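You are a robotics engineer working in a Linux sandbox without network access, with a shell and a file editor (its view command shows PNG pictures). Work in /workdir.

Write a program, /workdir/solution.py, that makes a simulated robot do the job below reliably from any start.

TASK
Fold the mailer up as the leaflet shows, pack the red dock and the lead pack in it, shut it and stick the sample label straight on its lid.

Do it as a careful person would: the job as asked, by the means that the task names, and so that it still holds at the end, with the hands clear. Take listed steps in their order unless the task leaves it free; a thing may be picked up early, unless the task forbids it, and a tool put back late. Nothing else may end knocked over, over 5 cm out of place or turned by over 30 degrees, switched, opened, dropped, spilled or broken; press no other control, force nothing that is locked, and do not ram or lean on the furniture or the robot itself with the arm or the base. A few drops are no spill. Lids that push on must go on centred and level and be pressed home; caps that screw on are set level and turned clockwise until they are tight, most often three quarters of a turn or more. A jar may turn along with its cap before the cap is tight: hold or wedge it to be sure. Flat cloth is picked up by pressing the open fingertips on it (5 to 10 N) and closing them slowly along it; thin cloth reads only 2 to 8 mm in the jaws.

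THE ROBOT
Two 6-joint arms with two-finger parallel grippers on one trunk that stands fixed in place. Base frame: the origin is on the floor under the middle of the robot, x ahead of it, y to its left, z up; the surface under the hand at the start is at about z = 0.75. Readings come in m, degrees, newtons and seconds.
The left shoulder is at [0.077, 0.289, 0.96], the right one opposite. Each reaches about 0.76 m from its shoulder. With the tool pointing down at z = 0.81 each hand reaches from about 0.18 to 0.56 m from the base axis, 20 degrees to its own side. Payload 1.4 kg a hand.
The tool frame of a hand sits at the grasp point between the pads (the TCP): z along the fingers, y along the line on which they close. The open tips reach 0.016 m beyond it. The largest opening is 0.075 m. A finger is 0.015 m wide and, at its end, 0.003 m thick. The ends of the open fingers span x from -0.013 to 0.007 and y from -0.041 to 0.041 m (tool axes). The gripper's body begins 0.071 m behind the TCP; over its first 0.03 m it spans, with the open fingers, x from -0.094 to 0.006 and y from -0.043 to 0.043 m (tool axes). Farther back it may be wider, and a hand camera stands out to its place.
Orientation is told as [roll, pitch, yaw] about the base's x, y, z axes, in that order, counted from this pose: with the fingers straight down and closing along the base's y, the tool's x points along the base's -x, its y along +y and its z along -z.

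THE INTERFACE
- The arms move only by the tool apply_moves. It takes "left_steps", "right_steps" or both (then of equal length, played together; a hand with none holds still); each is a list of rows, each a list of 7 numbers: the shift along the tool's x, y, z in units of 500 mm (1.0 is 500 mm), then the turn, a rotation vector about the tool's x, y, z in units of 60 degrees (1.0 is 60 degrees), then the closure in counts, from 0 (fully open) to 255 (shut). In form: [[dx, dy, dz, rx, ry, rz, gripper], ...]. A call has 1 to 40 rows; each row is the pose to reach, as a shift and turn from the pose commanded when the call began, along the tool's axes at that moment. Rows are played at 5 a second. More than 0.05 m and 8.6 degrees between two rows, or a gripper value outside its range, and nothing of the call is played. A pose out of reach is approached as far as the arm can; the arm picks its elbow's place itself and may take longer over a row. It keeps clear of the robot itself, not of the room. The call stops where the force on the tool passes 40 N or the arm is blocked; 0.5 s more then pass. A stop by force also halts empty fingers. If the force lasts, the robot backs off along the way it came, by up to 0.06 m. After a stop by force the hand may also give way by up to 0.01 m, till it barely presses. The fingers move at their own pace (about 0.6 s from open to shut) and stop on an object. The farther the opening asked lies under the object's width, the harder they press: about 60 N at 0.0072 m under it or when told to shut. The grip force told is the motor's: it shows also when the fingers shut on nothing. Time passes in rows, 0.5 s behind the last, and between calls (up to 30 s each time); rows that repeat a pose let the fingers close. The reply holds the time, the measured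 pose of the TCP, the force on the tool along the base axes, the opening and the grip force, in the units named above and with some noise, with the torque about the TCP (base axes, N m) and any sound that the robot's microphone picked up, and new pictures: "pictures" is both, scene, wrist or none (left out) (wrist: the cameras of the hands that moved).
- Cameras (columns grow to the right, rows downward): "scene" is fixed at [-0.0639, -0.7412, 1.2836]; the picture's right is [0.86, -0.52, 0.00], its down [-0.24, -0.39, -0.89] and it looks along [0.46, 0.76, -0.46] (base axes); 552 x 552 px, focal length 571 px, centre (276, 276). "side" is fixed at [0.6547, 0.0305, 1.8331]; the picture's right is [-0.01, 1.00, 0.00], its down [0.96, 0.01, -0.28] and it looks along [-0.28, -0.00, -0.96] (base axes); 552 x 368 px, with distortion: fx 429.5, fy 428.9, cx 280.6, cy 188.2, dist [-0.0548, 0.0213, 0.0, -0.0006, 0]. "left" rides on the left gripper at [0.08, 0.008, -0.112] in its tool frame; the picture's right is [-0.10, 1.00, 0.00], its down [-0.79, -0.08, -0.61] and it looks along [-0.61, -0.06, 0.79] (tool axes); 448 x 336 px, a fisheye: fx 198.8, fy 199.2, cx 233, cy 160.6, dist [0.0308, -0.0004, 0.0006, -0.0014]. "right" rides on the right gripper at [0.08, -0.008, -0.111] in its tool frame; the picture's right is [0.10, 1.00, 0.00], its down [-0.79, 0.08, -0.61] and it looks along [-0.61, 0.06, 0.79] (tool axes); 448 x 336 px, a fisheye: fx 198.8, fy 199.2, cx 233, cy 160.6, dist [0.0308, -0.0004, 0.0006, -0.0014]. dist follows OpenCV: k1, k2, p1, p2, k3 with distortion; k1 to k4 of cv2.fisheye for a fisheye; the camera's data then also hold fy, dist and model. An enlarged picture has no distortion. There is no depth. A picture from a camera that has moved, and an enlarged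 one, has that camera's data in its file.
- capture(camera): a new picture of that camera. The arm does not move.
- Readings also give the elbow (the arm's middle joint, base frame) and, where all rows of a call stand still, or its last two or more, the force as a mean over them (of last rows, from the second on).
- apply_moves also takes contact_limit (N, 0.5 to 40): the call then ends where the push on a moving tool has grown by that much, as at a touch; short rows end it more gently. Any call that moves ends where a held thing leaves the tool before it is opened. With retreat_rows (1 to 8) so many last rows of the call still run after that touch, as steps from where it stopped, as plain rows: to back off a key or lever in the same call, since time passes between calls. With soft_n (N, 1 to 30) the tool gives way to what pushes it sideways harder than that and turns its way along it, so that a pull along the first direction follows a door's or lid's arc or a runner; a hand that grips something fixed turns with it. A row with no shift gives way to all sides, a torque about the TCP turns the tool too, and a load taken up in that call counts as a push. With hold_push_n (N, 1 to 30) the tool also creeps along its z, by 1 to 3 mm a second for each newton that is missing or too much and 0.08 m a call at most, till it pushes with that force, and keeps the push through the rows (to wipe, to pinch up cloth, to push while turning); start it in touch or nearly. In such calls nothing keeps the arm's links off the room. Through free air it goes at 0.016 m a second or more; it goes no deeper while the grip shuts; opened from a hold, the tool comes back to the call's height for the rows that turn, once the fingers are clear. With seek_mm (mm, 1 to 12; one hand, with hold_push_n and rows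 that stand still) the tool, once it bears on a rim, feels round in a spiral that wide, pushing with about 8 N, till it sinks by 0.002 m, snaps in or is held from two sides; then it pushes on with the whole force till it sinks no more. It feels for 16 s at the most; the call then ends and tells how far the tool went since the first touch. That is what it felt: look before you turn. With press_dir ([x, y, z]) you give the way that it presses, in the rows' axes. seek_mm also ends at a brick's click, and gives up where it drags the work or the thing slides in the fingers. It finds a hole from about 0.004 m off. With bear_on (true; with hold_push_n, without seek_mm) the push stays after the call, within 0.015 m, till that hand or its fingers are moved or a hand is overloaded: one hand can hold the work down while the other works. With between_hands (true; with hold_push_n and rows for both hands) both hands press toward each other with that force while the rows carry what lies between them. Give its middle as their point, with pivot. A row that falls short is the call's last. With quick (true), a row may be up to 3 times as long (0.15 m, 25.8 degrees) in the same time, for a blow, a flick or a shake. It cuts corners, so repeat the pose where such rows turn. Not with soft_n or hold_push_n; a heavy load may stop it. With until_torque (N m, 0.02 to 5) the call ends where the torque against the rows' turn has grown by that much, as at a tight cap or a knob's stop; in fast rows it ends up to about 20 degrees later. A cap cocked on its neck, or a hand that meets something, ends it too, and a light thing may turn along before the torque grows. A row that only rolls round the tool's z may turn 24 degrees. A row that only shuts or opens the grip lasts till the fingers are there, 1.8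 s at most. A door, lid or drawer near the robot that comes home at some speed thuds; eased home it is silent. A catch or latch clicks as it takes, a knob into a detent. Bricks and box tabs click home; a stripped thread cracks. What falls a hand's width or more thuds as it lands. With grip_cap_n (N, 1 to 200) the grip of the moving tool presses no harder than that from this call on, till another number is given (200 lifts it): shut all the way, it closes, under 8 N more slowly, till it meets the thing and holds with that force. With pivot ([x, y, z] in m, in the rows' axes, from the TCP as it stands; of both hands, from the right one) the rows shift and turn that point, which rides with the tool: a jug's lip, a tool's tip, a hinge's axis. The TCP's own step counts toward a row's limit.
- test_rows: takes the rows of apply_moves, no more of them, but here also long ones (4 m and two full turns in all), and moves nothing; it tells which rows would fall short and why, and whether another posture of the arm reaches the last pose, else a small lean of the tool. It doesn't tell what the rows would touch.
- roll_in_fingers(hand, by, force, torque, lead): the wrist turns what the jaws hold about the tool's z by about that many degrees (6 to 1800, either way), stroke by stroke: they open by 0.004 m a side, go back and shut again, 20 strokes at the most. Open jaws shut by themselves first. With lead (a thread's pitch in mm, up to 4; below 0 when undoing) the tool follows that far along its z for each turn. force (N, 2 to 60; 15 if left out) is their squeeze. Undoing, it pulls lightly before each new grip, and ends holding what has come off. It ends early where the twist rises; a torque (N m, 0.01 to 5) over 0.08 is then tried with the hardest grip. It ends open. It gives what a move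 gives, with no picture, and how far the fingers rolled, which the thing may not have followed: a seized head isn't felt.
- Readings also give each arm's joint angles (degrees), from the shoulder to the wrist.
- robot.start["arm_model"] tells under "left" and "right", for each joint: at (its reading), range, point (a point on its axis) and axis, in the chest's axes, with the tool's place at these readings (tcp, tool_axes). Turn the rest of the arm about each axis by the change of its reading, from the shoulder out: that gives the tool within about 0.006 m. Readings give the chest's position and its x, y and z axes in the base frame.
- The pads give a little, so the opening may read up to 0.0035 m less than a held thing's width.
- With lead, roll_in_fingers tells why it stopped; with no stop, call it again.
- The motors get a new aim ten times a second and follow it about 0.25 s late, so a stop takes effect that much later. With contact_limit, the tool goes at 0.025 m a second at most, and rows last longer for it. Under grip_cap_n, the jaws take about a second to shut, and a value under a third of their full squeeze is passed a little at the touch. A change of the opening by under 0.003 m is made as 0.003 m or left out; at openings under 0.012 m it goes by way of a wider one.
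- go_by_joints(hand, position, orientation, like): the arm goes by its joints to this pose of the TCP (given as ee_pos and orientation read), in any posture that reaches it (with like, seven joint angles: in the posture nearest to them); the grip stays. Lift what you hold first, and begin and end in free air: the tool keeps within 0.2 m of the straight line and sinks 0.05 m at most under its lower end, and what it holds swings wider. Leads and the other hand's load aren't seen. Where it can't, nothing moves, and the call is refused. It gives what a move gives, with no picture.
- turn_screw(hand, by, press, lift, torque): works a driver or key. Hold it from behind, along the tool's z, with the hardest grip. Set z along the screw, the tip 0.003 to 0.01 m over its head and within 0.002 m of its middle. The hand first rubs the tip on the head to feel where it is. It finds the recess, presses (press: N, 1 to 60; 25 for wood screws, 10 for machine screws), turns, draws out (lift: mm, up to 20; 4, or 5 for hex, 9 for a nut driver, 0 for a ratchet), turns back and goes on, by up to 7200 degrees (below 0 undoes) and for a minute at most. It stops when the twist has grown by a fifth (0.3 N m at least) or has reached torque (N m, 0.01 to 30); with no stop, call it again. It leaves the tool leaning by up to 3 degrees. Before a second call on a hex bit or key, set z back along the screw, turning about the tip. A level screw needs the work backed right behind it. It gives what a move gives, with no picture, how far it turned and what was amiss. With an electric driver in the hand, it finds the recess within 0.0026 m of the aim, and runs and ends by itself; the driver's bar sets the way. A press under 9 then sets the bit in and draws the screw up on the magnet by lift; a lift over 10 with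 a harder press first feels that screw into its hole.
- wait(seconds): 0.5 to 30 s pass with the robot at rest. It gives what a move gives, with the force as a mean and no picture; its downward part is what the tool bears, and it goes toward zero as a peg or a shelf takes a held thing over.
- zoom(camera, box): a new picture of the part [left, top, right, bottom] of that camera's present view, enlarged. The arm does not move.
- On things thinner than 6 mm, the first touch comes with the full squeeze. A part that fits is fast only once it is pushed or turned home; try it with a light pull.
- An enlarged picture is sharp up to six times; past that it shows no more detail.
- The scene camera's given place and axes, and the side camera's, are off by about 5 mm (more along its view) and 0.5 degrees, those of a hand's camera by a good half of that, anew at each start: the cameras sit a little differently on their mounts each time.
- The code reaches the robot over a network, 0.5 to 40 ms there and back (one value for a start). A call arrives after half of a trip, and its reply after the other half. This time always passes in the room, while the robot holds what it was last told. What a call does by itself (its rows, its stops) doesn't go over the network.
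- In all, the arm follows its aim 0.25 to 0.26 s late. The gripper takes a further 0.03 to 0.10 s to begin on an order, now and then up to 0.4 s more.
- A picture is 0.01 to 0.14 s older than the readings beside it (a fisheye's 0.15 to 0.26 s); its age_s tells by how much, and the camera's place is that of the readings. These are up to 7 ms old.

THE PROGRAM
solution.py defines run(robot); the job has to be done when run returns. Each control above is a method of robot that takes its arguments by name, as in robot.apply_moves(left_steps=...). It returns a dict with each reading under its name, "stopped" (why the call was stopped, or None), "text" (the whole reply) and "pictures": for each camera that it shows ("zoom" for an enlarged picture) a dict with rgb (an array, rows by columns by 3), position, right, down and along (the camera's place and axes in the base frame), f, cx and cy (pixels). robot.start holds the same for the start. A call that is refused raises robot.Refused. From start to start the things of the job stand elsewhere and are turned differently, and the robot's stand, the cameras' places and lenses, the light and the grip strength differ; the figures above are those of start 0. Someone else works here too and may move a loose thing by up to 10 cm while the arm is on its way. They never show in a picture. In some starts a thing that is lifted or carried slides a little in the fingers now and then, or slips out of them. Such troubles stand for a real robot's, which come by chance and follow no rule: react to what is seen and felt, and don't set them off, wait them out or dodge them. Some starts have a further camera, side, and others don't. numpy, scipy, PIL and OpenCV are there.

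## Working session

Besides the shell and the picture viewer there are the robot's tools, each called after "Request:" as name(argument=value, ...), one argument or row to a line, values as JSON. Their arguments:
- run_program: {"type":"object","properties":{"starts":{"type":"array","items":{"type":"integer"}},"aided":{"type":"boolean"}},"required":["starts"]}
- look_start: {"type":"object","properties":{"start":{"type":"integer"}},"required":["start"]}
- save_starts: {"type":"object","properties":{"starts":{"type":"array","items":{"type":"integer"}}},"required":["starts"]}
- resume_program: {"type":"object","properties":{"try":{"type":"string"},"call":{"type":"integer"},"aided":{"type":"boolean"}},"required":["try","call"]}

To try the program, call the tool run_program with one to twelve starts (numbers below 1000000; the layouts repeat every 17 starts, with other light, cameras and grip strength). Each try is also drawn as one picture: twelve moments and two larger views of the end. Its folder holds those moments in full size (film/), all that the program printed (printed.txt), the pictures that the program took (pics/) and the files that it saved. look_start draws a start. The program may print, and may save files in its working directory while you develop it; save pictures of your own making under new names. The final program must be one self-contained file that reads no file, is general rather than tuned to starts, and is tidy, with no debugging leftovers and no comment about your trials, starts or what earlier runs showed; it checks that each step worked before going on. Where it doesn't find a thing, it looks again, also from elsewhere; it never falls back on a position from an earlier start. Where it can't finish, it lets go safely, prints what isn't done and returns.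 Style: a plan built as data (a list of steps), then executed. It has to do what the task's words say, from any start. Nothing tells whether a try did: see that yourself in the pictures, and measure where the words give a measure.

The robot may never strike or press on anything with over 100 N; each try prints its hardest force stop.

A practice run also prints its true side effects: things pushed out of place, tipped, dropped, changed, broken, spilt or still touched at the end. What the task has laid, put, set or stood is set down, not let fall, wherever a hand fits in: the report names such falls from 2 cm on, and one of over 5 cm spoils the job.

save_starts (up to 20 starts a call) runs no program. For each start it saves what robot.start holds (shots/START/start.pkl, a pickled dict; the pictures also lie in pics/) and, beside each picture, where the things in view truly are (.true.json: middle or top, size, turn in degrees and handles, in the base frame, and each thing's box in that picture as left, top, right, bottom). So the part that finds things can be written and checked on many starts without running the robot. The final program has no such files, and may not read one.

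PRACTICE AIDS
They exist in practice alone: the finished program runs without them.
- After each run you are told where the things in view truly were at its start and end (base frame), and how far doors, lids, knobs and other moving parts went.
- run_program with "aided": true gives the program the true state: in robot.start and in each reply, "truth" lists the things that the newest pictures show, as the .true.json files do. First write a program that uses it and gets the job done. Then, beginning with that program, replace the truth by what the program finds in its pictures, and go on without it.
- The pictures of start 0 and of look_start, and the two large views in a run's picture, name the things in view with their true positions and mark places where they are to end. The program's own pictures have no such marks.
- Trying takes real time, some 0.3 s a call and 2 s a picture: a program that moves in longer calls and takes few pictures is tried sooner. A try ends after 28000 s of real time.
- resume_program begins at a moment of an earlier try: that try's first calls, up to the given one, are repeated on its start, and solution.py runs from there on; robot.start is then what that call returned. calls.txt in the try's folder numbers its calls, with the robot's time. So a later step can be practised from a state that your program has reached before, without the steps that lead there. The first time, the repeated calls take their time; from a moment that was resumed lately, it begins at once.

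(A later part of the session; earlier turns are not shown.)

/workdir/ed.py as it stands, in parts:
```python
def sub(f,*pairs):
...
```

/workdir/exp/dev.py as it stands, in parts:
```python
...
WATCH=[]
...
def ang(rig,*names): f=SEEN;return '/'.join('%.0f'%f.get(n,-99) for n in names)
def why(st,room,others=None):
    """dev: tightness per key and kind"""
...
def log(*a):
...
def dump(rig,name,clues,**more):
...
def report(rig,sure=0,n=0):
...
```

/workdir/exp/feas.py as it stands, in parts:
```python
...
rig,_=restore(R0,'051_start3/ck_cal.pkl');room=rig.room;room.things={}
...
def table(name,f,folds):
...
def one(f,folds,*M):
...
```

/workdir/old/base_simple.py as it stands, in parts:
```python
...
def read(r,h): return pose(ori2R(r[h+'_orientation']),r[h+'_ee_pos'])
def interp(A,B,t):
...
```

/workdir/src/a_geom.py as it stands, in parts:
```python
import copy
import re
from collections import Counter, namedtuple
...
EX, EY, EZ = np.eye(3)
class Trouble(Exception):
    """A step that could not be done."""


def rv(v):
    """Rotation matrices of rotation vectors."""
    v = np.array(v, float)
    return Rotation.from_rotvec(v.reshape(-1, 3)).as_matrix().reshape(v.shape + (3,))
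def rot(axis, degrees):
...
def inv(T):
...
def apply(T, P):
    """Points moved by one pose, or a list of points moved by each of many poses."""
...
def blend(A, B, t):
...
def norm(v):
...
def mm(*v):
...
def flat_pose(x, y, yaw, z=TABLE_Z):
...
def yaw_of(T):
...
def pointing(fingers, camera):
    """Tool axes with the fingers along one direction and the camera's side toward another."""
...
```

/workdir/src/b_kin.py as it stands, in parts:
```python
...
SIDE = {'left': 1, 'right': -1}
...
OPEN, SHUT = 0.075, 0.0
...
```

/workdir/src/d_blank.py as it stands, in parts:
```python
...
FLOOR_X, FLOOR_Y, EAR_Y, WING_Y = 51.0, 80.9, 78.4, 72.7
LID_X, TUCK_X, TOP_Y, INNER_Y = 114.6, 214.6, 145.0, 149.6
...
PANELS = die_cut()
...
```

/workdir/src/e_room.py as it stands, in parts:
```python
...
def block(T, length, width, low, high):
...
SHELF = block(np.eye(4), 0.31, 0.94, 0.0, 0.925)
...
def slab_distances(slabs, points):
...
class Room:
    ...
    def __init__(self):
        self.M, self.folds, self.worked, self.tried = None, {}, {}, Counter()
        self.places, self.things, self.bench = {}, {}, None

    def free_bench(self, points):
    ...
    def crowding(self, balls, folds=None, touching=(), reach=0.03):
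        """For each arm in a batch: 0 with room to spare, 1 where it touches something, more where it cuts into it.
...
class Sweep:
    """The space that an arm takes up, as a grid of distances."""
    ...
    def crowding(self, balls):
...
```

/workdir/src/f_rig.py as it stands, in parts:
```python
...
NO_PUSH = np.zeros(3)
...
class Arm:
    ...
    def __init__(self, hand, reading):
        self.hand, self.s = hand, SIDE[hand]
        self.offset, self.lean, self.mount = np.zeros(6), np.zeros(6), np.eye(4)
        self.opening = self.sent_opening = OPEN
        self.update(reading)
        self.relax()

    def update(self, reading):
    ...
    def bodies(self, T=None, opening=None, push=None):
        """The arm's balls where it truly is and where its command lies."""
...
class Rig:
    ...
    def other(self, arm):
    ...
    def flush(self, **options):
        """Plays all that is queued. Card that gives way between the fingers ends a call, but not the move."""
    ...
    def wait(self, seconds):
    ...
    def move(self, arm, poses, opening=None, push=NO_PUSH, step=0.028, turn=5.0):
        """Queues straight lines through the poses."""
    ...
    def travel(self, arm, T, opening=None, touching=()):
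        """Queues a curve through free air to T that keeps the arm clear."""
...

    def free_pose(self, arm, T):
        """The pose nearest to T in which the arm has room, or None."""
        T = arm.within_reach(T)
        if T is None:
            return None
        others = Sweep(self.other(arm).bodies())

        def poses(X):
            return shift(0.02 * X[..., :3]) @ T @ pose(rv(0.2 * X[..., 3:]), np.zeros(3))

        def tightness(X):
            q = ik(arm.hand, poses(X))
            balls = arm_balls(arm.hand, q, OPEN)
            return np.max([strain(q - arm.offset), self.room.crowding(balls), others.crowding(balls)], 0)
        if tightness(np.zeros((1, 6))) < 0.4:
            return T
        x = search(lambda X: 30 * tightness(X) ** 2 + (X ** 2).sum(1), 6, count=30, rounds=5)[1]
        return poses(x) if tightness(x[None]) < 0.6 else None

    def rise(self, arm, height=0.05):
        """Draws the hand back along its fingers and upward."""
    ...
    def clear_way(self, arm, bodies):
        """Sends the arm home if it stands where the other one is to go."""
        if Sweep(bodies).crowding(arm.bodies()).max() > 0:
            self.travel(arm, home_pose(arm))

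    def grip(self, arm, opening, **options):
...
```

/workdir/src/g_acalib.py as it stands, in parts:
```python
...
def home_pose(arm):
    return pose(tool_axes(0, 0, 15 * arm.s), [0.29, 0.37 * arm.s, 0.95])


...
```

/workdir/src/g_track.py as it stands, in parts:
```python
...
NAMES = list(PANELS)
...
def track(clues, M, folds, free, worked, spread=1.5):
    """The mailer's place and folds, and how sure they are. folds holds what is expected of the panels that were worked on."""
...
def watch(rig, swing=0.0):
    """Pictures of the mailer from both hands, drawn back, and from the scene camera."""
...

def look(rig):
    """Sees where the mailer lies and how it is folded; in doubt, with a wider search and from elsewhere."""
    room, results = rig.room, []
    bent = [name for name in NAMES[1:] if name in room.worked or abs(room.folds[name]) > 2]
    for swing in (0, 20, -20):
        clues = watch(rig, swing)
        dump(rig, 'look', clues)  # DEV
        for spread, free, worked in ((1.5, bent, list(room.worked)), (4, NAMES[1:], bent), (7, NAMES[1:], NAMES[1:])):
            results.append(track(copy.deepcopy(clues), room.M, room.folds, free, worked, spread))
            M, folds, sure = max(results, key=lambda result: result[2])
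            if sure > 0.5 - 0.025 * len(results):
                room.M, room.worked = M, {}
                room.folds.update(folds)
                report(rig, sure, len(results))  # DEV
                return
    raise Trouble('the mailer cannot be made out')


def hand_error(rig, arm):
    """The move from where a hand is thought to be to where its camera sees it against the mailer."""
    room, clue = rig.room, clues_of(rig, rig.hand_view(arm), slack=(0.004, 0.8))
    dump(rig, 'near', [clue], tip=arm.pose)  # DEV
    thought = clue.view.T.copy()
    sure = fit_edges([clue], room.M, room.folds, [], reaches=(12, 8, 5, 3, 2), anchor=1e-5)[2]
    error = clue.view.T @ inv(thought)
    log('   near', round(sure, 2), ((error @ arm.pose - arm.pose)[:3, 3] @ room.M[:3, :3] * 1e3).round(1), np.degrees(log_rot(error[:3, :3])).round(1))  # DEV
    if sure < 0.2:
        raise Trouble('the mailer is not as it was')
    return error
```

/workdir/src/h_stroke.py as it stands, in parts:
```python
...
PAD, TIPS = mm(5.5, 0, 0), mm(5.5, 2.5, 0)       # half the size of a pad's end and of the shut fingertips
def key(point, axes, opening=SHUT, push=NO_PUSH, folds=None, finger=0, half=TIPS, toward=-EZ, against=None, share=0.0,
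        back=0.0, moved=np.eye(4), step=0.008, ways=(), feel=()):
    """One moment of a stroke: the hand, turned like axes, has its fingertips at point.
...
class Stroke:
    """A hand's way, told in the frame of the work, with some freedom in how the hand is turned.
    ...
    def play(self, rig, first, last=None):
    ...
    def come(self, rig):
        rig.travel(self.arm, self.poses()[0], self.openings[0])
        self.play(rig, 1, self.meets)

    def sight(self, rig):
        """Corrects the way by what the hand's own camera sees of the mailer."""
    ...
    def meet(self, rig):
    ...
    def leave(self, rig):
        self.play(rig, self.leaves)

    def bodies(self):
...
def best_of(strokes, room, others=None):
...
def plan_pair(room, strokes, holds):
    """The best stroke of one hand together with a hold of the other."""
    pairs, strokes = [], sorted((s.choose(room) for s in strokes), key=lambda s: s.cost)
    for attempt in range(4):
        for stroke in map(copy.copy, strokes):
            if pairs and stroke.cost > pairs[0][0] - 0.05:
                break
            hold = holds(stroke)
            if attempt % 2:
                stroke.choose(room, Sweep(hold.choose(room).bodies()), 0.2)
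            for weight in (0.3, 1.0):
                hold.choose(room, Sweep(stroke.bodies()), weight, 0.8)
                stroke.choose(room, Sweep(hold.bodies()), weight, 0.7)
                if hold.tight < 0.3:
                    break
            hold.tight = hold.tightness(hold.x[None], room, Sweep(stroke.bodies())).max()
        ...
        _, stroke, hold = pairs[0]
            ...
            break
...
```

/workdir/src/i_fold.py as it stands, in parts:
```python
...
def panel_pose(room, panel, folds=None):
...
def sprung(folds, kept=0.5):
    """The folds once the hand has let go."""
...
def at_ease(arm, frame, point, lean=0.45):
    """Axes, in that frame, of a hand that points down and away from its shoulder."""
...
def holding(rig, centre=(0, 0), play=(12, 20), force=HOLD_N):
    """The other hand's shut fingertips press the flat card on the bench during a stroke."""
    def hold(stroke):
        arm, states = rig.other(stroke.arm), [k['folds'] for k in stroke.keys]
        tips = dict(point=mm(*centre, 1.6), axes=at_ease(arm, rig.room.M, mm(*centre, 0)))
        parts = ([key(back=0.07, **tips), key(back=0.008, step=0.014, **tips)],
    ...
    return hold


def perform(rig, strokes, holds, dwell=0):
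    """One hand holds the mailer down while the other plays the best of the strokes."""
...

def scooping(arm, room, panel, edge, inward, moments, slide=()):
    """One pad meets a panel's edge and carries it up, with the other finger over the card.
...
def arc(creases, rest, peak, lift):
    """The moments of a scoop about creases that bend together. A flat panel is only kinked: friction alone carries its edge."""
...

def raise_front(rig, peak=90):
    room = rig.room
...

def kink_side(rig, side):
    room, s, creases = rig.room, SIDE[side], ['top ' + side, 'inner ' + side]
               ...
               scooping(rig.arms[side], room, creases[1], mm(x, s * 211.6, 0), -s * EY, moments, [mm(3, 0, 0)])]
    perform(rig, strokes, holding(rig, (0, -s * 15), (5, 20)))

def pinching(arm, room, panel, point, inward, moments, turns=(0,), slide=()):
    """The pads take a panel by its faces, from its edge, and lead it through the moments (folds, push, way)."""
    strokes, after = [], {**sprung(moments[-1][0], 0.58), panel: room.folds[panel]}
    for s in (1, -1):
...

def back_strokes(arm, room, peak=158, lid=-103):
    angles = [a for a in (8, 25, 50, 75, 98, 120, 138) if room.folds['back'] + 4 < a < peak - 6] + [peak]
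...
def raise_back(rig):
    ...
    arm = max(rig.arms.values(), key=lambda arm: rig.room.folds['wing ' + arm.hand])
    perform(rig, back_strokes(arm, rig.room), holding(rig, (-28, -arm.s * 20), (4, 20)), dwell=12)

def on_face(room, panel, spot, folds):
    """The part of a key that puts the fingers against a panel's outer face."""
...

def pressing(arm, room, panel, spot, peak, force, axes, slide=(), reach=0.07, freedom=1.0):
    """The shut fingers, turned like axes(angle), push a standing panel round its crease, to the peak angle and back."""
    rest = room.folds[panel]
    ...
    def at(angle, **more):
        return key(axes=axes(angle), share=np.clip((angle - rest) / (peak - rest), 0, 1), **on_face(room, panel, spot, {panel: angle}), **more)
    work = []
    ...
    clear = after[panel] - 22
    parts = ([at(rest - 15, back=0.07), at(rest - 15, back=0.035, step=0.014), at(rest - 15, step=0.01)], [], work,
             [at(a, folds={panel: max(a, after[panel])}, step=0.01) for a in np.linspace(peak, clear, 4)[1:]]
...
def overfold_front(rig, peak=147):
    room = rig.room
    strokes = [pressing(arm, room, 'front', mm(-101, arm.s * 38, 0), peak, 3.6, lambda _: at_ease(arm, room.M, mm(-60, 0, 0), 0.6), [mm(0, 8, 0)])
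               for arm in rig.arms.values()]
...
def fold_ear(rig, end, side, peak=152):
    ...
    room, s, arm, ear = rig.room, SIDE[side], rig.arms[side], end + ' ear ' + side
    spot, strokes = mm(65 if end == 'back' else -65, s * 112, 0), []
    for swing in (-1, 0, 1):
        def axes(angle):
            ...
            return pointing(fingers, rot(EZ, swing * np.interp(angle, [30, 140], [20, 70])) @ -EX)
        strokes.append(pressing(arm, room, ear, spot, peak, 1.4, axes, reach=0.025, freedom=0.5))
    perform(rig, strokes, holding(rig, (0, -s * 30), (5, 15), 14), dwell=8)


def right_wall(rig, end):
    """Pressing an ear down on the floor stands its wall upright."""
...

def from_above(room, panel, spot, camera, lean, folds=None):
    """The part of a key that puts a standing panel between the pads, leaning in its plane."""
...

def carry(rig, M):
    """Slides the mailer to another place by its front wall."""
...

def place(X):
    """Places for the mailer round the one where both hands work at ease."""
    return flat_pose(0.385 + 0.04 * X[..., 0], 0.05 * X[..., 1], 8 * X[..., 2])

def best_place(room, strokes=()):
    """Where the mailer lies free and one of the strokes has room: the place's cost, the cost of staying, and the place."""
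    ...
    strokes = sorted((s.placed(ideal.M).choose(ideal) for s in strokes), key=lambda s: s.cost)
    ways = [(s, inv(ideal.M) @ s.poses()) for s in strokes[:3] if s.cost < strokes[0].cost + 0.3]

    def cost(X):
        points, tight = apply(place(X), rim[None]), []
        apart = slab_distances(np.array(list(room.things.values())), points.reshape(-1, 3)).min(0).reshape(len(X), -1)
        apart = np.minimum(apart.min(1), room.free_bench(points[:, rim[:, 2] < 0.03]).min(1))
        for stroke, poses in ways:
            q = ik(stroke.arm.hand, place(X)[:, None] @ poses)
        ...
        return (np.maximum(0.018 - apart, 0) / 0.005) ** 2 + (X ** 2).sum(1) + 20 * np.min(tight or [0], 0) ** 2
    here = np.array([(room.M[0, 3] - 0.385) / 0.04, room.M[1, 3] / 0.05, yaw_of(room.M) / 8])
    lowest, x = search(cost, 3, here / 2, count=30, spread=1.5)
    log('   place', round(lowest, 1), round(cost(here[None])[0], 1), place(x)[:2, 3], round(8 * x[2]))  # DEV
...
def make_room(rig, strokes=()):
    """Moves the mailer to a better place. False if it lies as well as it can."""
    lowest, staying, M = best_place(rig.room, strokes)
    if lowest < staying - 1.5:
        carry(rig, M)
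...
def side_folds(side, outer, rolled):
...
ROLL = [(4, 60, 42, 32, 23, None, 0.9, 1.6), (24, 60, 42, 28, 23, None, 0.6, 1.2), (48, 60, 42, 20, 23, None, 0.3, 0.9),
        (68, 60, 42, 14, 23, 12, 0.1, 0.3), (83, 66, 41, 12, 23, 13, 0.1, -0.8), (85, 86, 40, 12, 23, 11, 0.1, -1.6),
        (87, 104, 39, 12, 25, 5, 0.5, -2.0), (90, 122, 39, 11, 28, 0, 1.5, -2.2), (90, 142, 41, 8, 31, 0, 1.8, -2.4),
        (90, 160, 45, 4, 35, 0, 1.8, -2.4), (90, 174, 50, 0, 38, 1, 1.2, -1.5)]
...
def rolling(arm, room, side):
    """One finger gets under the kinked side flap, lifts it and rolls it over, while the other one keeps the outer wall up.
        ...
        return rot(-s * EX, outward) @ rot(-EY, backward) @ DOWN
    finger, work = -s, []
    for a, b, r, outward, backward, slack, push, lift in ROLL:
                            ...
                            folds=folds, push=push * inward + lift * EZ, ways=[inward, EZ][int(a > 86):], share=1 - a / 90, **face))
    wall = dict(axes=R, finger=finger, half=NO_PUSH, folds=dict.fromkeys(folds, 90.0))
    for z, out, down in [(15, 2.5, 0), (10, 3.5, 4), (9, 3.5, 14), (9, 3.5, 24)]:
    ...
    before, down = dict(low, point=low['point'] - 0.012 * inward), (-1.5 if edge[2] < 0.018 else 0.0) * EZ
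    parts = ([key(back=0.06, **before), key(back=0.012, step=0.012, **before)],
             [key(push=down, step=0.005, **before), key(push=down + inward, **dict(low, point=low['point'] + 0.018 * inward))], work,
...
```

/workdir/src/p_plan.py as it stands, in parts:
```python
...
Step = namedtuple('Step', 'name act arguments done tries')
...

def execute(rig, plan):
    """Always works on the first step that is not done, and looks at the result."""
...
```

View /workdir/start0/pics/000_side.png

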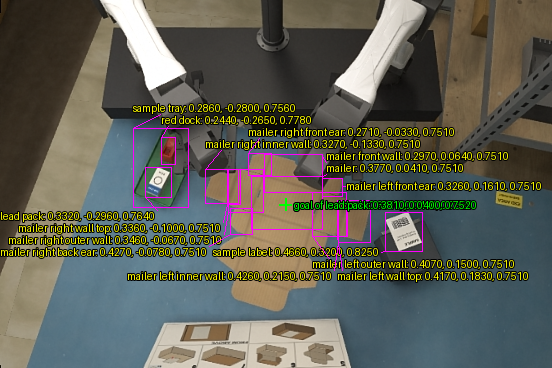

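```bash
cd /workdir
python3 - <<'E'
from ed import *
sub('src/g_acalib.py',("[0.29, 0.37 * arm.s, 0.95]","[0.29, 0.28 * arm.s, 0.95]"))
sub('src/a_geom.py',('''    """A step that could not be done."""
''','''    """A step that could not be done."""


class NoRoom(Trouble):
    """A step that the arms have no room or reach for."""
'''))
sub('src/e_room.py',("self.places, self.things, self.bench = {}, {}, None","self.places, self.things, self.bench = {}, {}, None\n        self.clicked, self.carried = set(), 0"))
sub('src/f_rig.py',("self.opening = self.sent_opening = OPEN\n","self.opening, self.sent_opening, self.at_work = OPEN, OPEN, False\n"),
("def free_pose(self, arm, T):","def free_pose(self, arm, T, others=None):"),
("""            return None
        others = Sweep(self.other(arm).bodies())
""","""            return None
        others = others or Sweep(self.other(arm).bodies())
"""),
('''        """Sends the arm home if it stands where the other one is to go."""
        if Sweep(bodies).crowding(arm.bodies()).max() > 0:
            self.travel(arm, home_pose(arm))
''','''        """Sends the arm toward its home if it stands where the other one is to go."""
        sweep = Sweep(bodies)
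        if sweep.crowding(arm.bodies()).max() > 0:
            T = self.free_pose(arm, home_pose(arm), sweep)
            self.travel(arm, home_pose(arm) if T is None else T)
'''))
sub('src/h_stroke.py',("""        self.play(rig, 1, self.meets)
""","""        self.arm.at_work = True
        self.play(rig, 1, self.meets)
"""),("""        self.play(rig, self.leaves)
""","""        if self.arm.at_work:
            self.play(rig, self.leaves)
        self.arm.at_work = False
"""))
block('src/g_track.py','def look(rig):','def hand_error','''def look(rig):
    """Sees where the mailer lies and how it is folded; in doubt, with a wider search and from elsewhere."""
    room, results = rig.room, []
    loose = [name for name in NAMES[1:] if name.split()[-1] not in room.clicked or name.startswith(('outer', 'wing'))]
    worked = [name for name in loose if name in room.worked or 'ear' in name and PANELS[name][0] in room.worked]
    bent = [name for name in loose if name in worked or abs(room.folds[name]) > 2]
    for swing in (0, 20, -20):
        clues = watch(rig, swing)
        dump(rig, 'look', clues)  # DEV
        for spread, free, unsure in ((1.5, bent, worked), (4, loose, bent), (7, loose, loose)):
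            results.append(track(copy.deepcopy(clues), room.M, room.folds, free, unsure, spread))
            M, folds, sure = max(results, key=lambda result: result[2])
            if sure > 0.5 - 0.025 * len(results):
                room.M, room.worked = M, {}
                room.folds.update(folds)
                room.clicked -= {side for side in SIDE if folds['outer ' + side] < 75}
                report(rig, sure, len(results))  # DEV
                return
    raise Trouble('the mailer cannot be made out')


''')
block('src/i_fold.py','def perform(rig','def scooping','''def perform(rig, strokes, holds, dwell=0, finish=None):
    """One hand holds the mailer down while the other plays the best of the strokes."""
    stroke, hold = plan_pair(rig.room, strokes, holds)
    arm, tight = stroke.arm, max(stroke.tight, hold.tight)
    if tight > 0.6 and make_room(rig, strokes):
        return
    if tight > 0.9:
        why(stroke, rig.room, Sweep(hold.bodies())), why(hold, rig.room, Sweep(stroke.bodies()))  # DEV
        raise NoRoom('there is no room for both hands')
    rig.room.worked, rig.room.carried = stroke.keys[-1]['folds'], 0
    rig.clear_way(arm, hold.bodies())
    hold.come(rig)
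    hold.meet(rig)
    stroke.come(rig)
    stroke.sight(rig)
    stroke.meet(rig)
    if stroke.work(rig):
        if dwell:
            rig.wait(dwell)
        if finish:
            finish(stroke, hold)
        stroke.leave(rig)
    else:
        draw_back(rig, arm)
    rig.flush()
    rig.room.folds.update(rig.room.worked)
    hold.leave(rig)


def draw_back(rig, arm):
    rig.move(arm, arm.goal, max(arm.opening, 0.02))
    rig.rise(arm)
    arm.at_work = False


def begin_alone(rig, strokes, others=None):
    """Brings a hand to the work for the best of the strokes."""
    stroke = best_of(strokes, rig.room, others)
    log('   plan', stroke.arm.hand, strokes.index(stroke), round(stroke.tight, 2), stroke.x.round(1))  # DEV
    if stroke.tight > 0.9:
        why(stroke, rig.room, others)  # DEV
        raise NoRoom('there is no room for the hand')
    if others is None:
        rig.clear_way(rig.other(stroke.arm), stroke.bodies())
    stroke.come(rig)
    stroke.sight(rig)
    stroke.meet(rig)
    return stroke


def perform_alone(rig, strokes, dwell=0):
    stroke = begin_alone(rig, strokes)
    rig.room.worked = {name: a for name, a in stroke.keys[-1]['folds'].items() if name != 'floor'}
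    stroke.work(rig)
    if dwell:
        rig.wait(dwell)
    stroke.leave(rig)
    rig.room.folds.update(rig.room.worked)


''')
block('src/i_fold.py','def raise_front','def kink_side','''def scoop_wing(rig, arms, peak=70):
    room = rig.room
    strokes = [stroke for arm in arms for wing in ['wing ' + arm.hand] for stroke in
               scooping(arm, room, wing, mm(174, arm.s * 128.1, 0), -arm.s * EY, arc([wing], room.folds[wing], peak, 1.7), [mm(3, 0, 0)])]
    perform(rig, strokes, holding(rig, (155, 15)))


def raise_front(rig, peak=90):
    """Where the front edge is out of reach, a wing is lifted first, as a handle to move the blank by."""
    room = rig.room
    moments = arc(['front'], room.folds['front'], peak, 2.8)
    strokes = [stroke for arm in rig.arms.values()
               for stroke in scooping(arm, room, 'front', mm(-LID_X, arm.s * 36, 0), EX, moments, [mm(0, 8, 0)])]
    try:
        perform(rig, strokes, holding(rig, (12, 0)))
    except NoRoom:
        scoop_wing(rig, [arm for arm in rig.arms.values() if room.folds['wing ' + arm.hand] > 2.8] or rig.arms.values())


def lift_wing(rig):
    """Lifts the wing on the side that has more room for raising the back wall."""
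    room, choices = rig.room, []
    for arm in rig.arms.values():
        later = copy.copy(room)
        later.folds = {**room.folds, 'wing ' + arm.hand: 36}
        lowest, staying, M = best_place(later, back_strokes(arm, later))
        better = lowest + 2 + 3 * room.carried < staying and room.carried < 2
        choices.append(((lowest + 2 if better else staying) - 4 * (room.folds['wing ' + arm.hand] > 2.8), better, M, arm))
    _, better, M, arm = min(choices, key=lambda choice: choice[0])
    if better and room.folds['wing ' + arm.hand] < 2.8:
        carry(rig, M)
    else:
        scoop_wing(rig, [arm])


''')
sub('src/i_fold.py',
('''    """The other hand's shut fingertips press the flat card on the bench during a stroke."""''','''    """The other hand's shut fingertips press the flat card on the bench during a stroke; centre's y counts toward that hand."""'''),
("tips = dict(point=mm(*centre, 1.6), axes=at_ease(arm, rig.room.M, mm(*centre, 0)))","point = mm(centre[0], arm.s * centre[1], 1.6)\n        tips = dict(point=point, axes=at_ease(arm, rig.room.M, point))"),
("holding(rig, (0, -s * 15), (5, 20))","holding(rig, (0, 15), (5, 20))"),
("holding(rig, (-28, -arm.s * 20), (4, 20)), dwell=12","holding(rig, (-28, 20), (4, 20)), dwell=16"),
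("holding(rig, (0, -s * 30), (5, 15), 14)","holding(rig, (0, 30), (5, 15), 14)"),
("{**sprung(moments[-1][0], 0.58), panel: room.folds[panel]}","{panel: room.folds[panel], **sprung(moments[-1][0], 0.58)}"),
("peak=158, lid=-103","peak=151, lid=-97"),
("def pressing(arm, room, panel, spot, peak, force, axes, slide=(), reach=0.07, freedom=1.0):","def pressing(arm, room, panel, spot, peak, force, axes, slide=(), reach=0.07, freedom=1.0, lead=15):"),
("push a standing panel round its crease, to the peak","push a standing panel at spot(angle) round its crease, to the peak"),
("**on_face(room, panel, spot, {panel: angle})","**on_face(room, panel, spot(angle), {panel: angle})"),
("[at(rest - 15, back=0.07), at(rest - 15, back=0.035, step=0.014), at(rest - 15, step=0.01)]","[at(rest - lead, back=0.07), at(rest - lead, back=0.035, step=0.014), at(rest - lead, step=0.01)]"),
("pressing(arm, room, 'front', mm(-101, arm.s * 38, 0), peak","pressing(arm, room, 'front', lambda _: mm(-101, arm.s * 38, 0), peak"),
("    spot, strokes = mm(65 if end == 'back' else -65, s * 112, 0), []\n","    strokes = []\n\n    def spot(angle):\n        return mm(65 if end == 'back' else -65, s * np.interp(angle, [-20, 20], [118, 112]), 0)\n"),
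("reach=0.025, freedom=0.5))","reach=0.025, freedom=0.5, lead=11))"),
)
block('src/i_fold.py','def right_wall','def from_above','''def righting(arm, room, end):
    """Pressing an ear down on the floor stands its wall upright."""
    ear, spot, strokes = end + ' ear ' + arm.hand, mm(112 if end == 'back' else -112, arm.s * 95, 0.8), []
    for camera in (EY, -EY):
        def at(angle, **more):
            axes = pointing(at_ease(arm, room.M, spot * [0.3, 0.8, 0], 0.25)[:, 2], camera)
            return key(apply(panel_pose(room, ear, {end: angle}), spot), axes, half=NO_PUSH, folds={end: angle}, **more)
        parts = ([at(room.folds[end], back=0.045), at(room.folds[end], back=0.01)], [], [at(92, push=-3 * EZ, step=0.003)],
                 [at(85), at(85, back=0.045)])
        strokes.append(Stroke(arm, room.M, parts, ([12 * EX, 8 * EY, 20 * EZ], ()), (ear,)))
    return strokes


def right_wall(rig, end):
    perform_alone(rig, [stroke for arm in rig.arms.values() for stroke in righting(arm, rig.room, end)])


''')
block('src/i_fold.py','def carry','def place','''def handles(rig):
    """The raised panels that a hand can move the mailer by."""
    return [(arm, panel, spot) for arm in rig.arms.values()
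            for panel, spot, least in (('front', mm(-96, arm.s * 28, 0.8), 35), ('wing ' + arm.hand, mm(170, arm.s * 104, 0.8), 26))
            if rig.room.folds[panel] > least and (panel == 'front' or rig.room.folds['back'] < 10)]


def carry(rig, M):
    """Slides the mailer to another place, or as far toward it as a hand reaches."""
    room = rig.room
    room.carried += 1
    for share in (1, 0.6, 0.3):
        moves, strokes = blend(np.eye(4), inv(room.M) @ M, [share / 2, share]), []
        for arm, panel, spot in handles(rig):
            crease = PANELS[panel][2]
            for camera in (crease, -crease):
                pads = from_above(room, panel, spot, camera, at_ease(arm, room.M, spot, 0.3)[:, 2])
                there = dict(pads, moved=moves[-1], folds={'floor': moves[-1]})
                parts = ([key(opening=0.024, back=back, **pads) for back in (0.06, 0.0)], [key(**pads)] * 4,
                         [key(**dict(pads, moved=D, folds={'floor': D})) for D in moves],
                         [key(opening=0.024, back=back, step=0.01, **there) for back in (0.0, 0.0, 0.06)])
                strokes.append(Stroke(arm, room.M, parts, ([15 * panel_pose(room, panel)[:3, 2]], ()), (panel,), reach=0.04))
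        if best_of(strokes, room).tight < 0.85:
            break
    perform_alone(rig, strokes)
    room.M = room.M @ moves[-1]


''')
sub('src/i_fold.py',
('''    def cost(X):
        points, tight = apply(place(X), rim[None]), []
        apart = slab_distances(np.array(list(room.things.values())), points.reshape(-1, 3)).min(0).reshape(len(X), -1)
        apart = np.minimum(apart.min(1), room.free_bench(points[:, rim[:, 2] < 0.03]).min(1))
''','''    here = np.array([(room.M[0, 3] - 0.375) / 0.04, room.M[1, 3] / 0.05, yaw_of(room.M) / 8])

    def from_things(X):
        return slab_distances(np.array([SHELF, *room.things.values()]), apply(place(X), rim[None]).reshape(-1, 3)).min(0).reshape(len(X), -1).min(1)
    least = min(from_things(here[None])[0], 0.01)

    def cost(X):
        tight, on_way = [], np.minimum(*(from_things(here + t * (X - here)) for t in (0.3, 0.65))) + 0.018 - least
        apart = np.min([from_things(X), on_way, room.free_bench(apply(place(X), rim[None, rim[:, 2] < 0.03])).min(1)], 0)
'''),
("""    here = np.array([(room.M[0, 3] - 0.385) / 0.04, room.M[1, 3] / 0.05, yaw_of(room.M) / 8])
""",""),("flat_pose(0.385 + 0.04","flat_pose(0.375 + 0.04"),
("if s.cost < strokes[0].cost + 0.3]\n\n","if s.cost < strokes[0].cost + 0.3]\n"),
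('''    lowest, staying, M = best_place(rig.room, strokes)
''','''    if rig.room.carried >= 2 or not handles(rig):
        return False
    lowest, staying, M = best_place(rig.room, strokes)
'''))
block('src/i_fold.py',"    finger, work = -s, []","    wall = dict(axes=R",'''    finger, work, rows = -s, [], [row for row in ROLL if row[0] > outer]
    if half_rolled := outer + rolled > 100:
        rows = [(outer, 0, 15, 28, 23, 22, 0, 0), (max(outer, 70), 0, 25, 20, 23, 10, 0.5, 0), (88, 90, 39, 12, 25, 3, 0.5, -1), *ROLL[7:]]
    for a, b, r, outward, backward, slack, push, lift in rows:
        folds, R, x = side_folds(side, a, np.clip(rolled + 8, b, 174)), axes(outward, backward), np.interp(backward, [23, 38], [0, 18])
        face = on_face(room, inner, mm(x, s * (INNER_Y + r), 0), folds)
        span = finger * R[:, 1] @ (face['point'] - apply(panel_pose(room, 'outer ' + side, folds), mm(x, s * TOP_Y, 0)))
        work.append(key(axes=R, opening=SHUT if slack is None else max(span, 0) + slack / 1000, finger=finger, half=PAD,
                        folds=folds, push=push * inward + lift * EZ, ways=[inward, EZ][int(a > 86):], share=1 - a / 90, **face))
''')
block('src/i_fold.py',"    parts = ([key(back=0.06, **before)",None,'''    parts = [[key(back=0.06, **before), key(back=0.012, step=0.012, **before)],
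             [key(push=down, step=0.005, **before), key(push=down + inward, **dict(low, point=low['point'] + 0.018 * inward))], work,
             [key(mm(x, s * y, z), opening=opening, step=0.012, **wall) for y, z, opening in [(72, 14, 0.013), (66, 22, 0.026), (66, 90, 0.026)]]]
    if half_rolled:
        parts[:2] = [dict(work[0], back=back, folds={}) for back in (0.06, 0.025)], []
    return Stroke(arm, room.M, parts, ((), [15 * EY, 3 * EX, 10 * EZ]), ('bench', 'front ear ' + side, 'back ear ' + side, *folds), (), 0.11)


def roll_side(rig, side):
    """Where the tab does not click, the other hand stands the back or the front wall up while the palm presses again."""
    room, clicks = rig.room, rig.clicks

    def press_home(stroke, hold):
        room.folds.update(room.worked)
        for end in sorted(('back', 'front'), key=room.folds.get):
            if rig.clicks == clicks and not room.clicked:
                hold.leave(rig)
                prop = begin_alone(rig, righting(hold.arm, room, end), Sweep(stroke.arm.bodies()))
                stroke.play(rig, stroke.leaves - 3, stroke.leaves - 2)
                prop.work(rig)
                stroke.play(rig, stroke.leaves - 4, stroke.leaves)
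                rig.wait(0.5)
                log('    again', end, ang(rig, *room.worked), ang(rig, *WATCH))  # DEV
                prop.leave(rig)
        if rig.clicks > clicks:
            room.clicked.add(side)
            room.folds.update({'front ear ' + side: 90.0, 'back ear ' + side: 90.0, 'front': 89.0, 'back': 89.0})
        else:
            room.worked = dict(zip(room.worked, (50, 30, 72)))
    perform(rig, [rolling(rig.arms[side], room, side)], holding(rig, (-5, 38), (12, 10), 16), 1, press_home)
''')
open('src/j_lid.py','w').write('''

# ---------------------------------------------------------------- the lid
def bend_tuck(rig, peak=140):
    room = rig.room
    away = -panel_pose(room, 'lid')[:3, 2]
    moments = [({'tuck': a}, np.interp(a, [0, 25, 140], [0, 0.9, 1.8]), away) for a in np.linspace(room.folds['tuck'], peak, 7)[1:]]
    strokes = [stroke for arm in rig.arms.values() for stroke in
               pinching(arm, room, 'tuck', mm(246, arm.s * 46, 0.8), -arm.s * EY, moments, (0,))]
    perform(rig, strokes, holding(rig, (10, 20), (10, 15), 16), dwell=12)


def bend_wing(rig, side, peak=84):
    room, s, wing = rig.room, SIDE[side], 'wing ' + side
    moments = [({wing: a}, 0, panel_pose(room, 'lid')[:3, 2]) for a in np.linspace(room.folds[wing], peak, 5)[1:]]
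    strokes = pinching(rig.arms[side], room, wing, mm(172, s * 106, 0.8), -s * EY, moments, (15 * s,))
    perform(rig, strokes, holding(rig, (5, 20), (10, 15), 16), dwell=3)


def crease_wing(rig, side, peak=166):
    """One finger pushes the wing over and the other one passes behind the lid; shut, they crease it nearly flat."""
    room, s, arm, wing, strokes = rig.room, SIDE[side], rig.arms[side], 'wing ' + side, []
    rest, lid = room.folds[wing], panel_pose(room, 'lid')
    for camera in (EX, -EX):
        axes = pointing(rot(EZ, 15 * s) @ (-s * EY), camera)

        def at(angle, r, behind, push=0.0, fold=None, **more):
            point = mm(172, s * (WING_Y + r * np.cos(np.radians(angle))), 1.6 + r * np.sin(np.radians(angle)))
            return key(point, axes, min(point[2] + behind / 1000, OPEN), -s * push * EY, {wing: angle if fold is None else fold},
                       np.sign(axes[2, 1]), NO_PUSH, -s * EY, moved=lid, **more)
        work = [at(a, r, behind, push, ways=EY) for a, r, behind, push in
                [(58, 42, 20, 1), (78, 41, 20, 1.8), (98, 39, 18, 2.4), (118, 37, 8, 2.6), (142, 35, 1, 2), (peak, 34, 0, 0)] if a > rest + 5]
        parts = ([at(min(rest - 5, 80), 40, 20, fold=rest, back=back) for back in (0.06, 0.022)], [], work,
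                 [at(130, 36, 6), at(80, 38, 16, fold=92), at(80, 38, 16, fold=92, back=0.04, step=0.014)])
        strokes.append(Stroke(arm, room.M, parts, ([10 * EZ, 4 * EX], ()), (wing, 'lid'), reach=0.07))
    perform(rig, strokes, holding(rig, (20, 10), (8, 15)), dwell=3)


def raise_lid(rig, peak=24):
    """A hand takes a wing and swings the lid up, bearing on the hinge so that the box stays down."""
    room = rig.room
    moments = [({'lid': a}, 2.5, rot(-EY, a + 28) @ -EZ) for a in np.linspace(room.folds['lid'], peak, 5)[1:]]
    perform_alone(rig, [stroke for arm in rig.arms.values() for stroke in
                        pinching(arm, room, 'wing ' + arm.hand, mm(174, arm.s * 108, 0.8), -arm.s * EY, moments, (-35 * arm.s,))], dwell=3)


# Shutting the lid: its angle, the tuck's, and how far the hand leans toward the robot.
SHUTTING = [(10, 100, 8), (24, 114, 12), (38, 119, 18), (50, 120, 24), (58, 118, 27), (65, 112, 30)]


def shutting(arm, room):
    """The open jaws ride on the lid's front corner: one fingertip keeps the tuck in, the other finger brings the lid down."""
    lid, tuck, strokes = room.folds['lid'], room.folds['tuck'], []
    for camera in (EY, -EY):
        def hand(lean):
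            axes = pointing(rot(-EY, lean) @ -EZ, camera)
            return axes, np.sign(axes[0, 1])

        def astride(a, t, lean, slack=0.0, **more):
            folds, (axes, rear) = {'lid': a, 'tuck': t}, hand(lean)
            tip, across = apply(panel_pose(room, 'tuck', folds), mm(TUCK_X + 36, arm.s * 20, 0)), rear * axes[:, 1]
            T = panel_pose(room, 'lid', folds)
            to_corner = apply(T, mm(TUCK_X, 0, 0)) - tip
            span = max(to_corner @ across, to_corner @ T[:3, 2] / (across @ T[:3, 2]))
            return key(tip, axes, min(span + slack, OPEN), folds=folds, finger=-rear, half=NO_PUSH, **more)

        def on_lid(a, x, lean, opening, push, **more):
            folds, (axes, rear) = {'lid': a, 'tuck': np.interp(a, [65, 90], [108, 90])}, hand(lean)
            T = panel_pose(room, 'lid', folds)
            return key(apply(T, mm(x, arm.s * 20, 0)), axes, opening, -push * EZ, folds, rear, NO_PUSH, **more)
        first = np.interp(lid, *np.array(SHUTTING).T[::2])
        work = [astride(max(a, lid), t, max(lean, first), push=-2 * EZ) for a, t, lean in SHUTTING if a > min(lid, 49)]
        work += [on_lid(73, 178, 35, 0.062, 3, ways=EZ), on_lid(82, 186, 38, 0.06, 4, ways=EZ)]
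        work += [on_lid(90, 194, 38, 0.055, push, step=0.004) for push in (5, 12)]
        parts = ([astride(lid, tuck, first, 0.014, back=back) for back in (0.05, 0.015)], [], work,
                 [on_lid(90, 194, 38, 0.055, 0, back=back) for back in (0.0, 0.07)])
        strokes.append(Stroke(arm, room.M, parts, ([12 * EX], ()), ('lid', 'tuck', 'front'), [mm(0, 8, 0)], 0.06))
    return strokes


def shut_lid(rig):
    perform_alone(rig, [stroke for arm in rig.arms.values() for stroke in shutting(arm, rig.room)], dwell=2)

''')
block('src/p_plan.py',"EARS = ","def execute",'''def ears_begun(room, end):
    return max(room.folds[end + ' ear ' + side] for side in SIDE) > 25


def folded_in(end, side):
    return lambda room: room.folds['%s ear %s' % (end, side)] > (76 if room.folds['outer ' + side] < 20 else 60)


def upright(end):
    return lambda room: room.folds[end] > 83 or room.tried['straighten the %s wall' % end] > 0 or room.clicked


PLAN = [
    Step('raise the front wall', raise_front, (), bent('front', by=35), 14),
    Step('set the front wall upright', overfold_front, (), lambda room: room.folds['front'] > (68 if room.folds['back'] > 20 else 78) or ears_begun(room, 'front'), 6),
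    Step('lift a wing', lift_wing, (), bent('wing left', 'wing right', 'back', by=26), 14),
    Step('raise the back wall', raise_back, (), lambda room: room.folds['back'] > 66 or ears_begun(room, 'back'), 7),
    *[Step('fold in the %s %s ear' % (side, end), fold_ear, (end, side), folded_in(end, side), 7) for end in ('back', 'front') for side in SIDE],
    *[step for side in SIDE for step in (
        Step('kink the %s flap' % side, kink_side, (side,), lambda room, side=side: room.folds['top ' + side] + room.folds['inner ' + side] > 14, 10),
        *[Step('straighten the %s wall' % end, right_wall, (end,), upright(end), 3) for end in ('front', 'back')],
        Step('roll in the %s wall' % side, roll_side, (side,), lambda room, side=side: side in room.clicked, 4))],
    Step('bend the tuck', bend_tuck, (), bent('tuck', by=62), 4),
    *[step for side in SIDE for step in (
        Step('bend the %s wing' % side, bend_wing, (side,), bent('wing ' + side, by=30), 4),
        Step('crease the %s wing' % side, crease_wing, (side,), bent('wing ' + side, by=84), 4))],
    Step('raise the lid', raise_lid, (), bent('lid', by=-12), 3),
    Step('shut the lid', shut_lid, (), bent('lid', by=84), 3),
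]


def let_go(rig):
    """Draws both hands back from whatever they work on."""
    for arm in sorted(rig.arms.values(), key=lambda arm: norm(arm.push)):
        if arm.at_work:
            with contextlib.suppress(Trouble):
                draw_back(rig, arm)
                rig.flush()


''')
sub('src/a_geom.py',("import copy\n","import contextlib\nimport copy\n"))
E
cat exp/feas.py
```

```text
exec(open('/workdir/exp/lib.py').read())
os.chdir('/tmp/dry')
class R0:
    start=shot(3)[0];Refused=Exception
rig,_=restore(R0,'051_start3/ck_cal.pkl');room=rig.room;room.things={}
for a in rig.arms.values(): a.offset*=0
OUT=[]
def perform(rig,strokes,holds,**k):
    if PAIR: s,h=plan_pair(room,strokes,holds);OUT[:]=[max(s.tight,h.tight),s,h]
    else: s=best_of(strokes,room);OUT[:]=[s.tight,s]
def perform_alone(rig,strokes,**k): s=best_of(strokes,room);OUT[:]=[s.tight,s]
def table(name,f,folds):
    print(name)
    for x in(0.35,0.385,0.42):
        r=[]
        for yaw in(-15,0,15):
            for y in(0.06,0,-0.06):
                room.M=flat_pose(x,y,yaw);room.folds={**dict.fromkeys(NAMES[1:],0.0),**folds};f();r.append('%.1f'%OUT[0])
            r.append('|')
        print(' ',x,*r)
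def one(f,folds,*M):
    global log
    room.M=flat_pose(*M);room.folds={**dict.fromkeys(NAMES[1:],0.0),**folds};f();l=log;log=print;why(OUT[1],room,Sweep(OUT[2].bodies()) if len(OUT)>2 else None);log=l
PAIR=False
```

```bash
cd /workdir && sed -i 's/def perform(rig,strokes,holds,\*\*k)/def perform(rig,strokes,holds,*a,**k)/' exp/feas.py && cat > /tmp/f1.py <<'E'
exec(open('/workdir/exp/feas.py').read())
BOX={n:90. for n in NAMES[1:] if n.split()[0] in('front','back','outer','top','inner')}
B1=dict(BOX,lid=-52,**{'wing left':36})
table('tuck',lambda:bend_tuck(rig),B1)
one(lambda:bend_tuck(rig),B1,.375,0,0)
B2=dict(B1,tuck=80)
table('bend wing',lambda:bend_wing(rig,'right'),B2)
one(lambda:bend_wing(rig,'right'),B2,.375,0,0)
table('crease',lambda:crease_wing(rig,'left'),B2)
one(lambda:crease_wing(rig,'left'),B2,.375,0,0)
B3=dict(B2,**{'wing left':92,'wing right':92})
table('raise',lambda:raise_lid(rig),B3)
one(lambda:raise_lid(rig),B3,.375,0,0)
B4=dict(B3,lid=3)
table('shut',lambda:shut_lid(rig),B4)
one(lambda:shut_lid(rig),B4,.375,0,0)
E
time python3 /tmp/f1.py
```

```text
tuck
  0.35 1.9 2.3 1.9 | 1.0 1.3 1.9 | 1.9 2.3 2.0 |
  0.385 1.4 1.7 1.9 | 0.8 1.0 2.0 | 1.9 2.1 1.9 |
  0.42 0.9 1.1 1.3 | 0.8 1.1 2.0 | 2.0 1.9 1.7 |
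why right [-0.]
  key 0 room 0.0  strain 1.0 [  1.  60.  87. -64.   2.  58.] other 0.0
  key 1 room 0.0  strain 0.5 [  8.  60.  86. -57.   8.  53.] other 0.0
  key 2 room 0.0  strain 0.5 [  8.  60.  86. -57.   8.  53.] other 0.0
  key 3 room 0.0  strain 0.5 [  8.  60.  86. -57.   8.  53.] other 0.0
  key 4 room 0.0  strain 0.5 [  8.  60.  86. -57.   8.  53.] other 0.0
  key 5 room 0.0  strain 0.5 [  8.  60.  86. -57.   8.  53.] other 0.0
  key 6 room 0.0  strain 0.5 [  8.  54.  95. -60.   9.  30.] other 0.0
  key 7 room 0.0  strain 0.4 [  9.  48. 104. -64.   9.   7.] other 0.0
  key 10 room 0.2  strain 0.5 [ 11.  47. 124. -82.  11. -64.] other 0.0
  key 11 room 0.9 ball53@[  86. -148.   98.] strain 0.9 [ 11.  53. 124. -87.  11. -88.] other 0.0
  key 16 room 0.0  strain 1.0 [  2.  45. 118. -81.   2. -21.] other 0.0
bend wing
  0.35 0.3 0.5 2.1 | 0.8 4.0 5.2 | 5.0 6.1 6.2 |
  0.385 0.2 0.5 2.5 | 0.9 5.5 6.0 | 4.0 5.4 6.2 |
  0.42 0.1 0.5 3.1 | 1.0 4.7 5.7 | 2.8 3.9 5.4 |
why right [2.7]
  key 0 room 0.0  strain 5.3 [  -4.   95.    8.  139.   15. -100.] other 0.0
  key 1 room 0.0  strain 2.3 [  3.  78.  40. 103.   9. -79.] other 0.0
  key 2 room 0.0  strain 2.3 [  3.  78.  40. 103.   9. -79.] other 0.0
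  key 3 room 0.0  strain 2.3 [  3.  78.  40. 103.   9. -79.] other 0.0
  key 4 room 0.0  strain 2.3 [  3.  78.  40. 103.   9. -79.] other 0.0
  key 5 room 0.0  strain 2.3 [  3.  78.  40. 103.   9. -79.] other 0.0
crease
  0.35 3.8 3.8 1.1 | 2.9 0.7 0.4 | 0.7 0.4 0.0 |
  0.385 5.4 4.7 1.4 | 3.2 0.9 0.3 | 0.6 0.4 0.1 |
  0.42 5.0 3.9 0.9 | 3.4 0.7 0.2 | 0.7 0.2 0.0 |
why left [-2.1  2.2]
  key 0 room 0.0  strain 0.6 [ -7.  61.  72.  77.   6. -69.] other 0.0
  key 1 room 0.0  strain 0.7 [ -2.  49.  96.  16.   6. -19.] other 0.0
  key 2 room 0.0  strain 0.5 [  3.  46. 107. -23.   8.  11.] other 0.0
  key 10 room 0.0  strain 0.6 [ -0.  45. 102.   3.   6.  -9.] other 0.0
raise
  0.35 1.4 1.6 1.6 | 1.7 2.2 1.6 | 1.6 1.6 1.4 |
  0.385 1.4 1.2 1.1 | 1.4 2.0 1.4 | 1.1 1.1 1.4 |
  0.42 1.6 1.2 1.2 | 1.6 1.5 1.6 | 1.2 1.1 1.6 |
why left [0.1]
  key 0 room 0.0  strain 1.7 [29. 58. 23. 96. 93. 30.] other 0.0
  key 1 room 1.2 ball31@[109.  52. 181.] strain 0.1  other 0.0
  key 2 room 0.8 ball31@[109.  64. 182.] strain 0.1  other 0.0
  key 3 room 0.8 ball31@[109.  64. 182.] strain 0.1  other 0.0
  key 4 room 0.8 ball31@[109.  64. 182.] strain 0.1  other 0.0
  key 5 room 0.8 ball31@[109.  64. 182.] strain 0.1  other 0.0
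  key 6 room 0.8 ball31@[ 67.  64. 194.] strain 0.0  other 0.0
  key 7 room 0.8 ball31@[ 24.  64. 192.] strain 0.0  other 0.0
  key 8 room 0.8 ball31@[-16.  64. 177.] strain 0.0  other 0.0
  key 9 room 1.7 ball58@[-213.  127.  205.] strain 0.0  other 0.0
  key 10 room 0.8 ball31@[-31.  64. 166.] strain 0.0  other 0.0
  key 11 room 0.8 ball31@[-10.  64. 180.] strain 0.0  other 0.0
  key 12 room 1.2 ball31@[-10.  52. 180.] strain 0.0  other 0.0
  key 13 room 1.2 ball31@[-10.  52. 180.] strain 0.0  other 0.0
  key 14 room 0.8 ball40@[-196.   64.  154.] strain 0.0  other 0.0
shut
  0.35 0.5 0.7 0.7 | 1.2 1.2 1.2 | 0.7 0.7 0.5 |
  0.385 0.0 0.1 0.0 | 0.0 0.0 0.0 | 0.0 0.1 0.0 |
  0.42 0.0 0.0 0.0 | 0.0 0.0 0.0 | 0.0 0.0 0.0 |
why right [ 0.7 -0.1]
real	1m31.361s
user	1m25.278s
sys	0m0.347s
```

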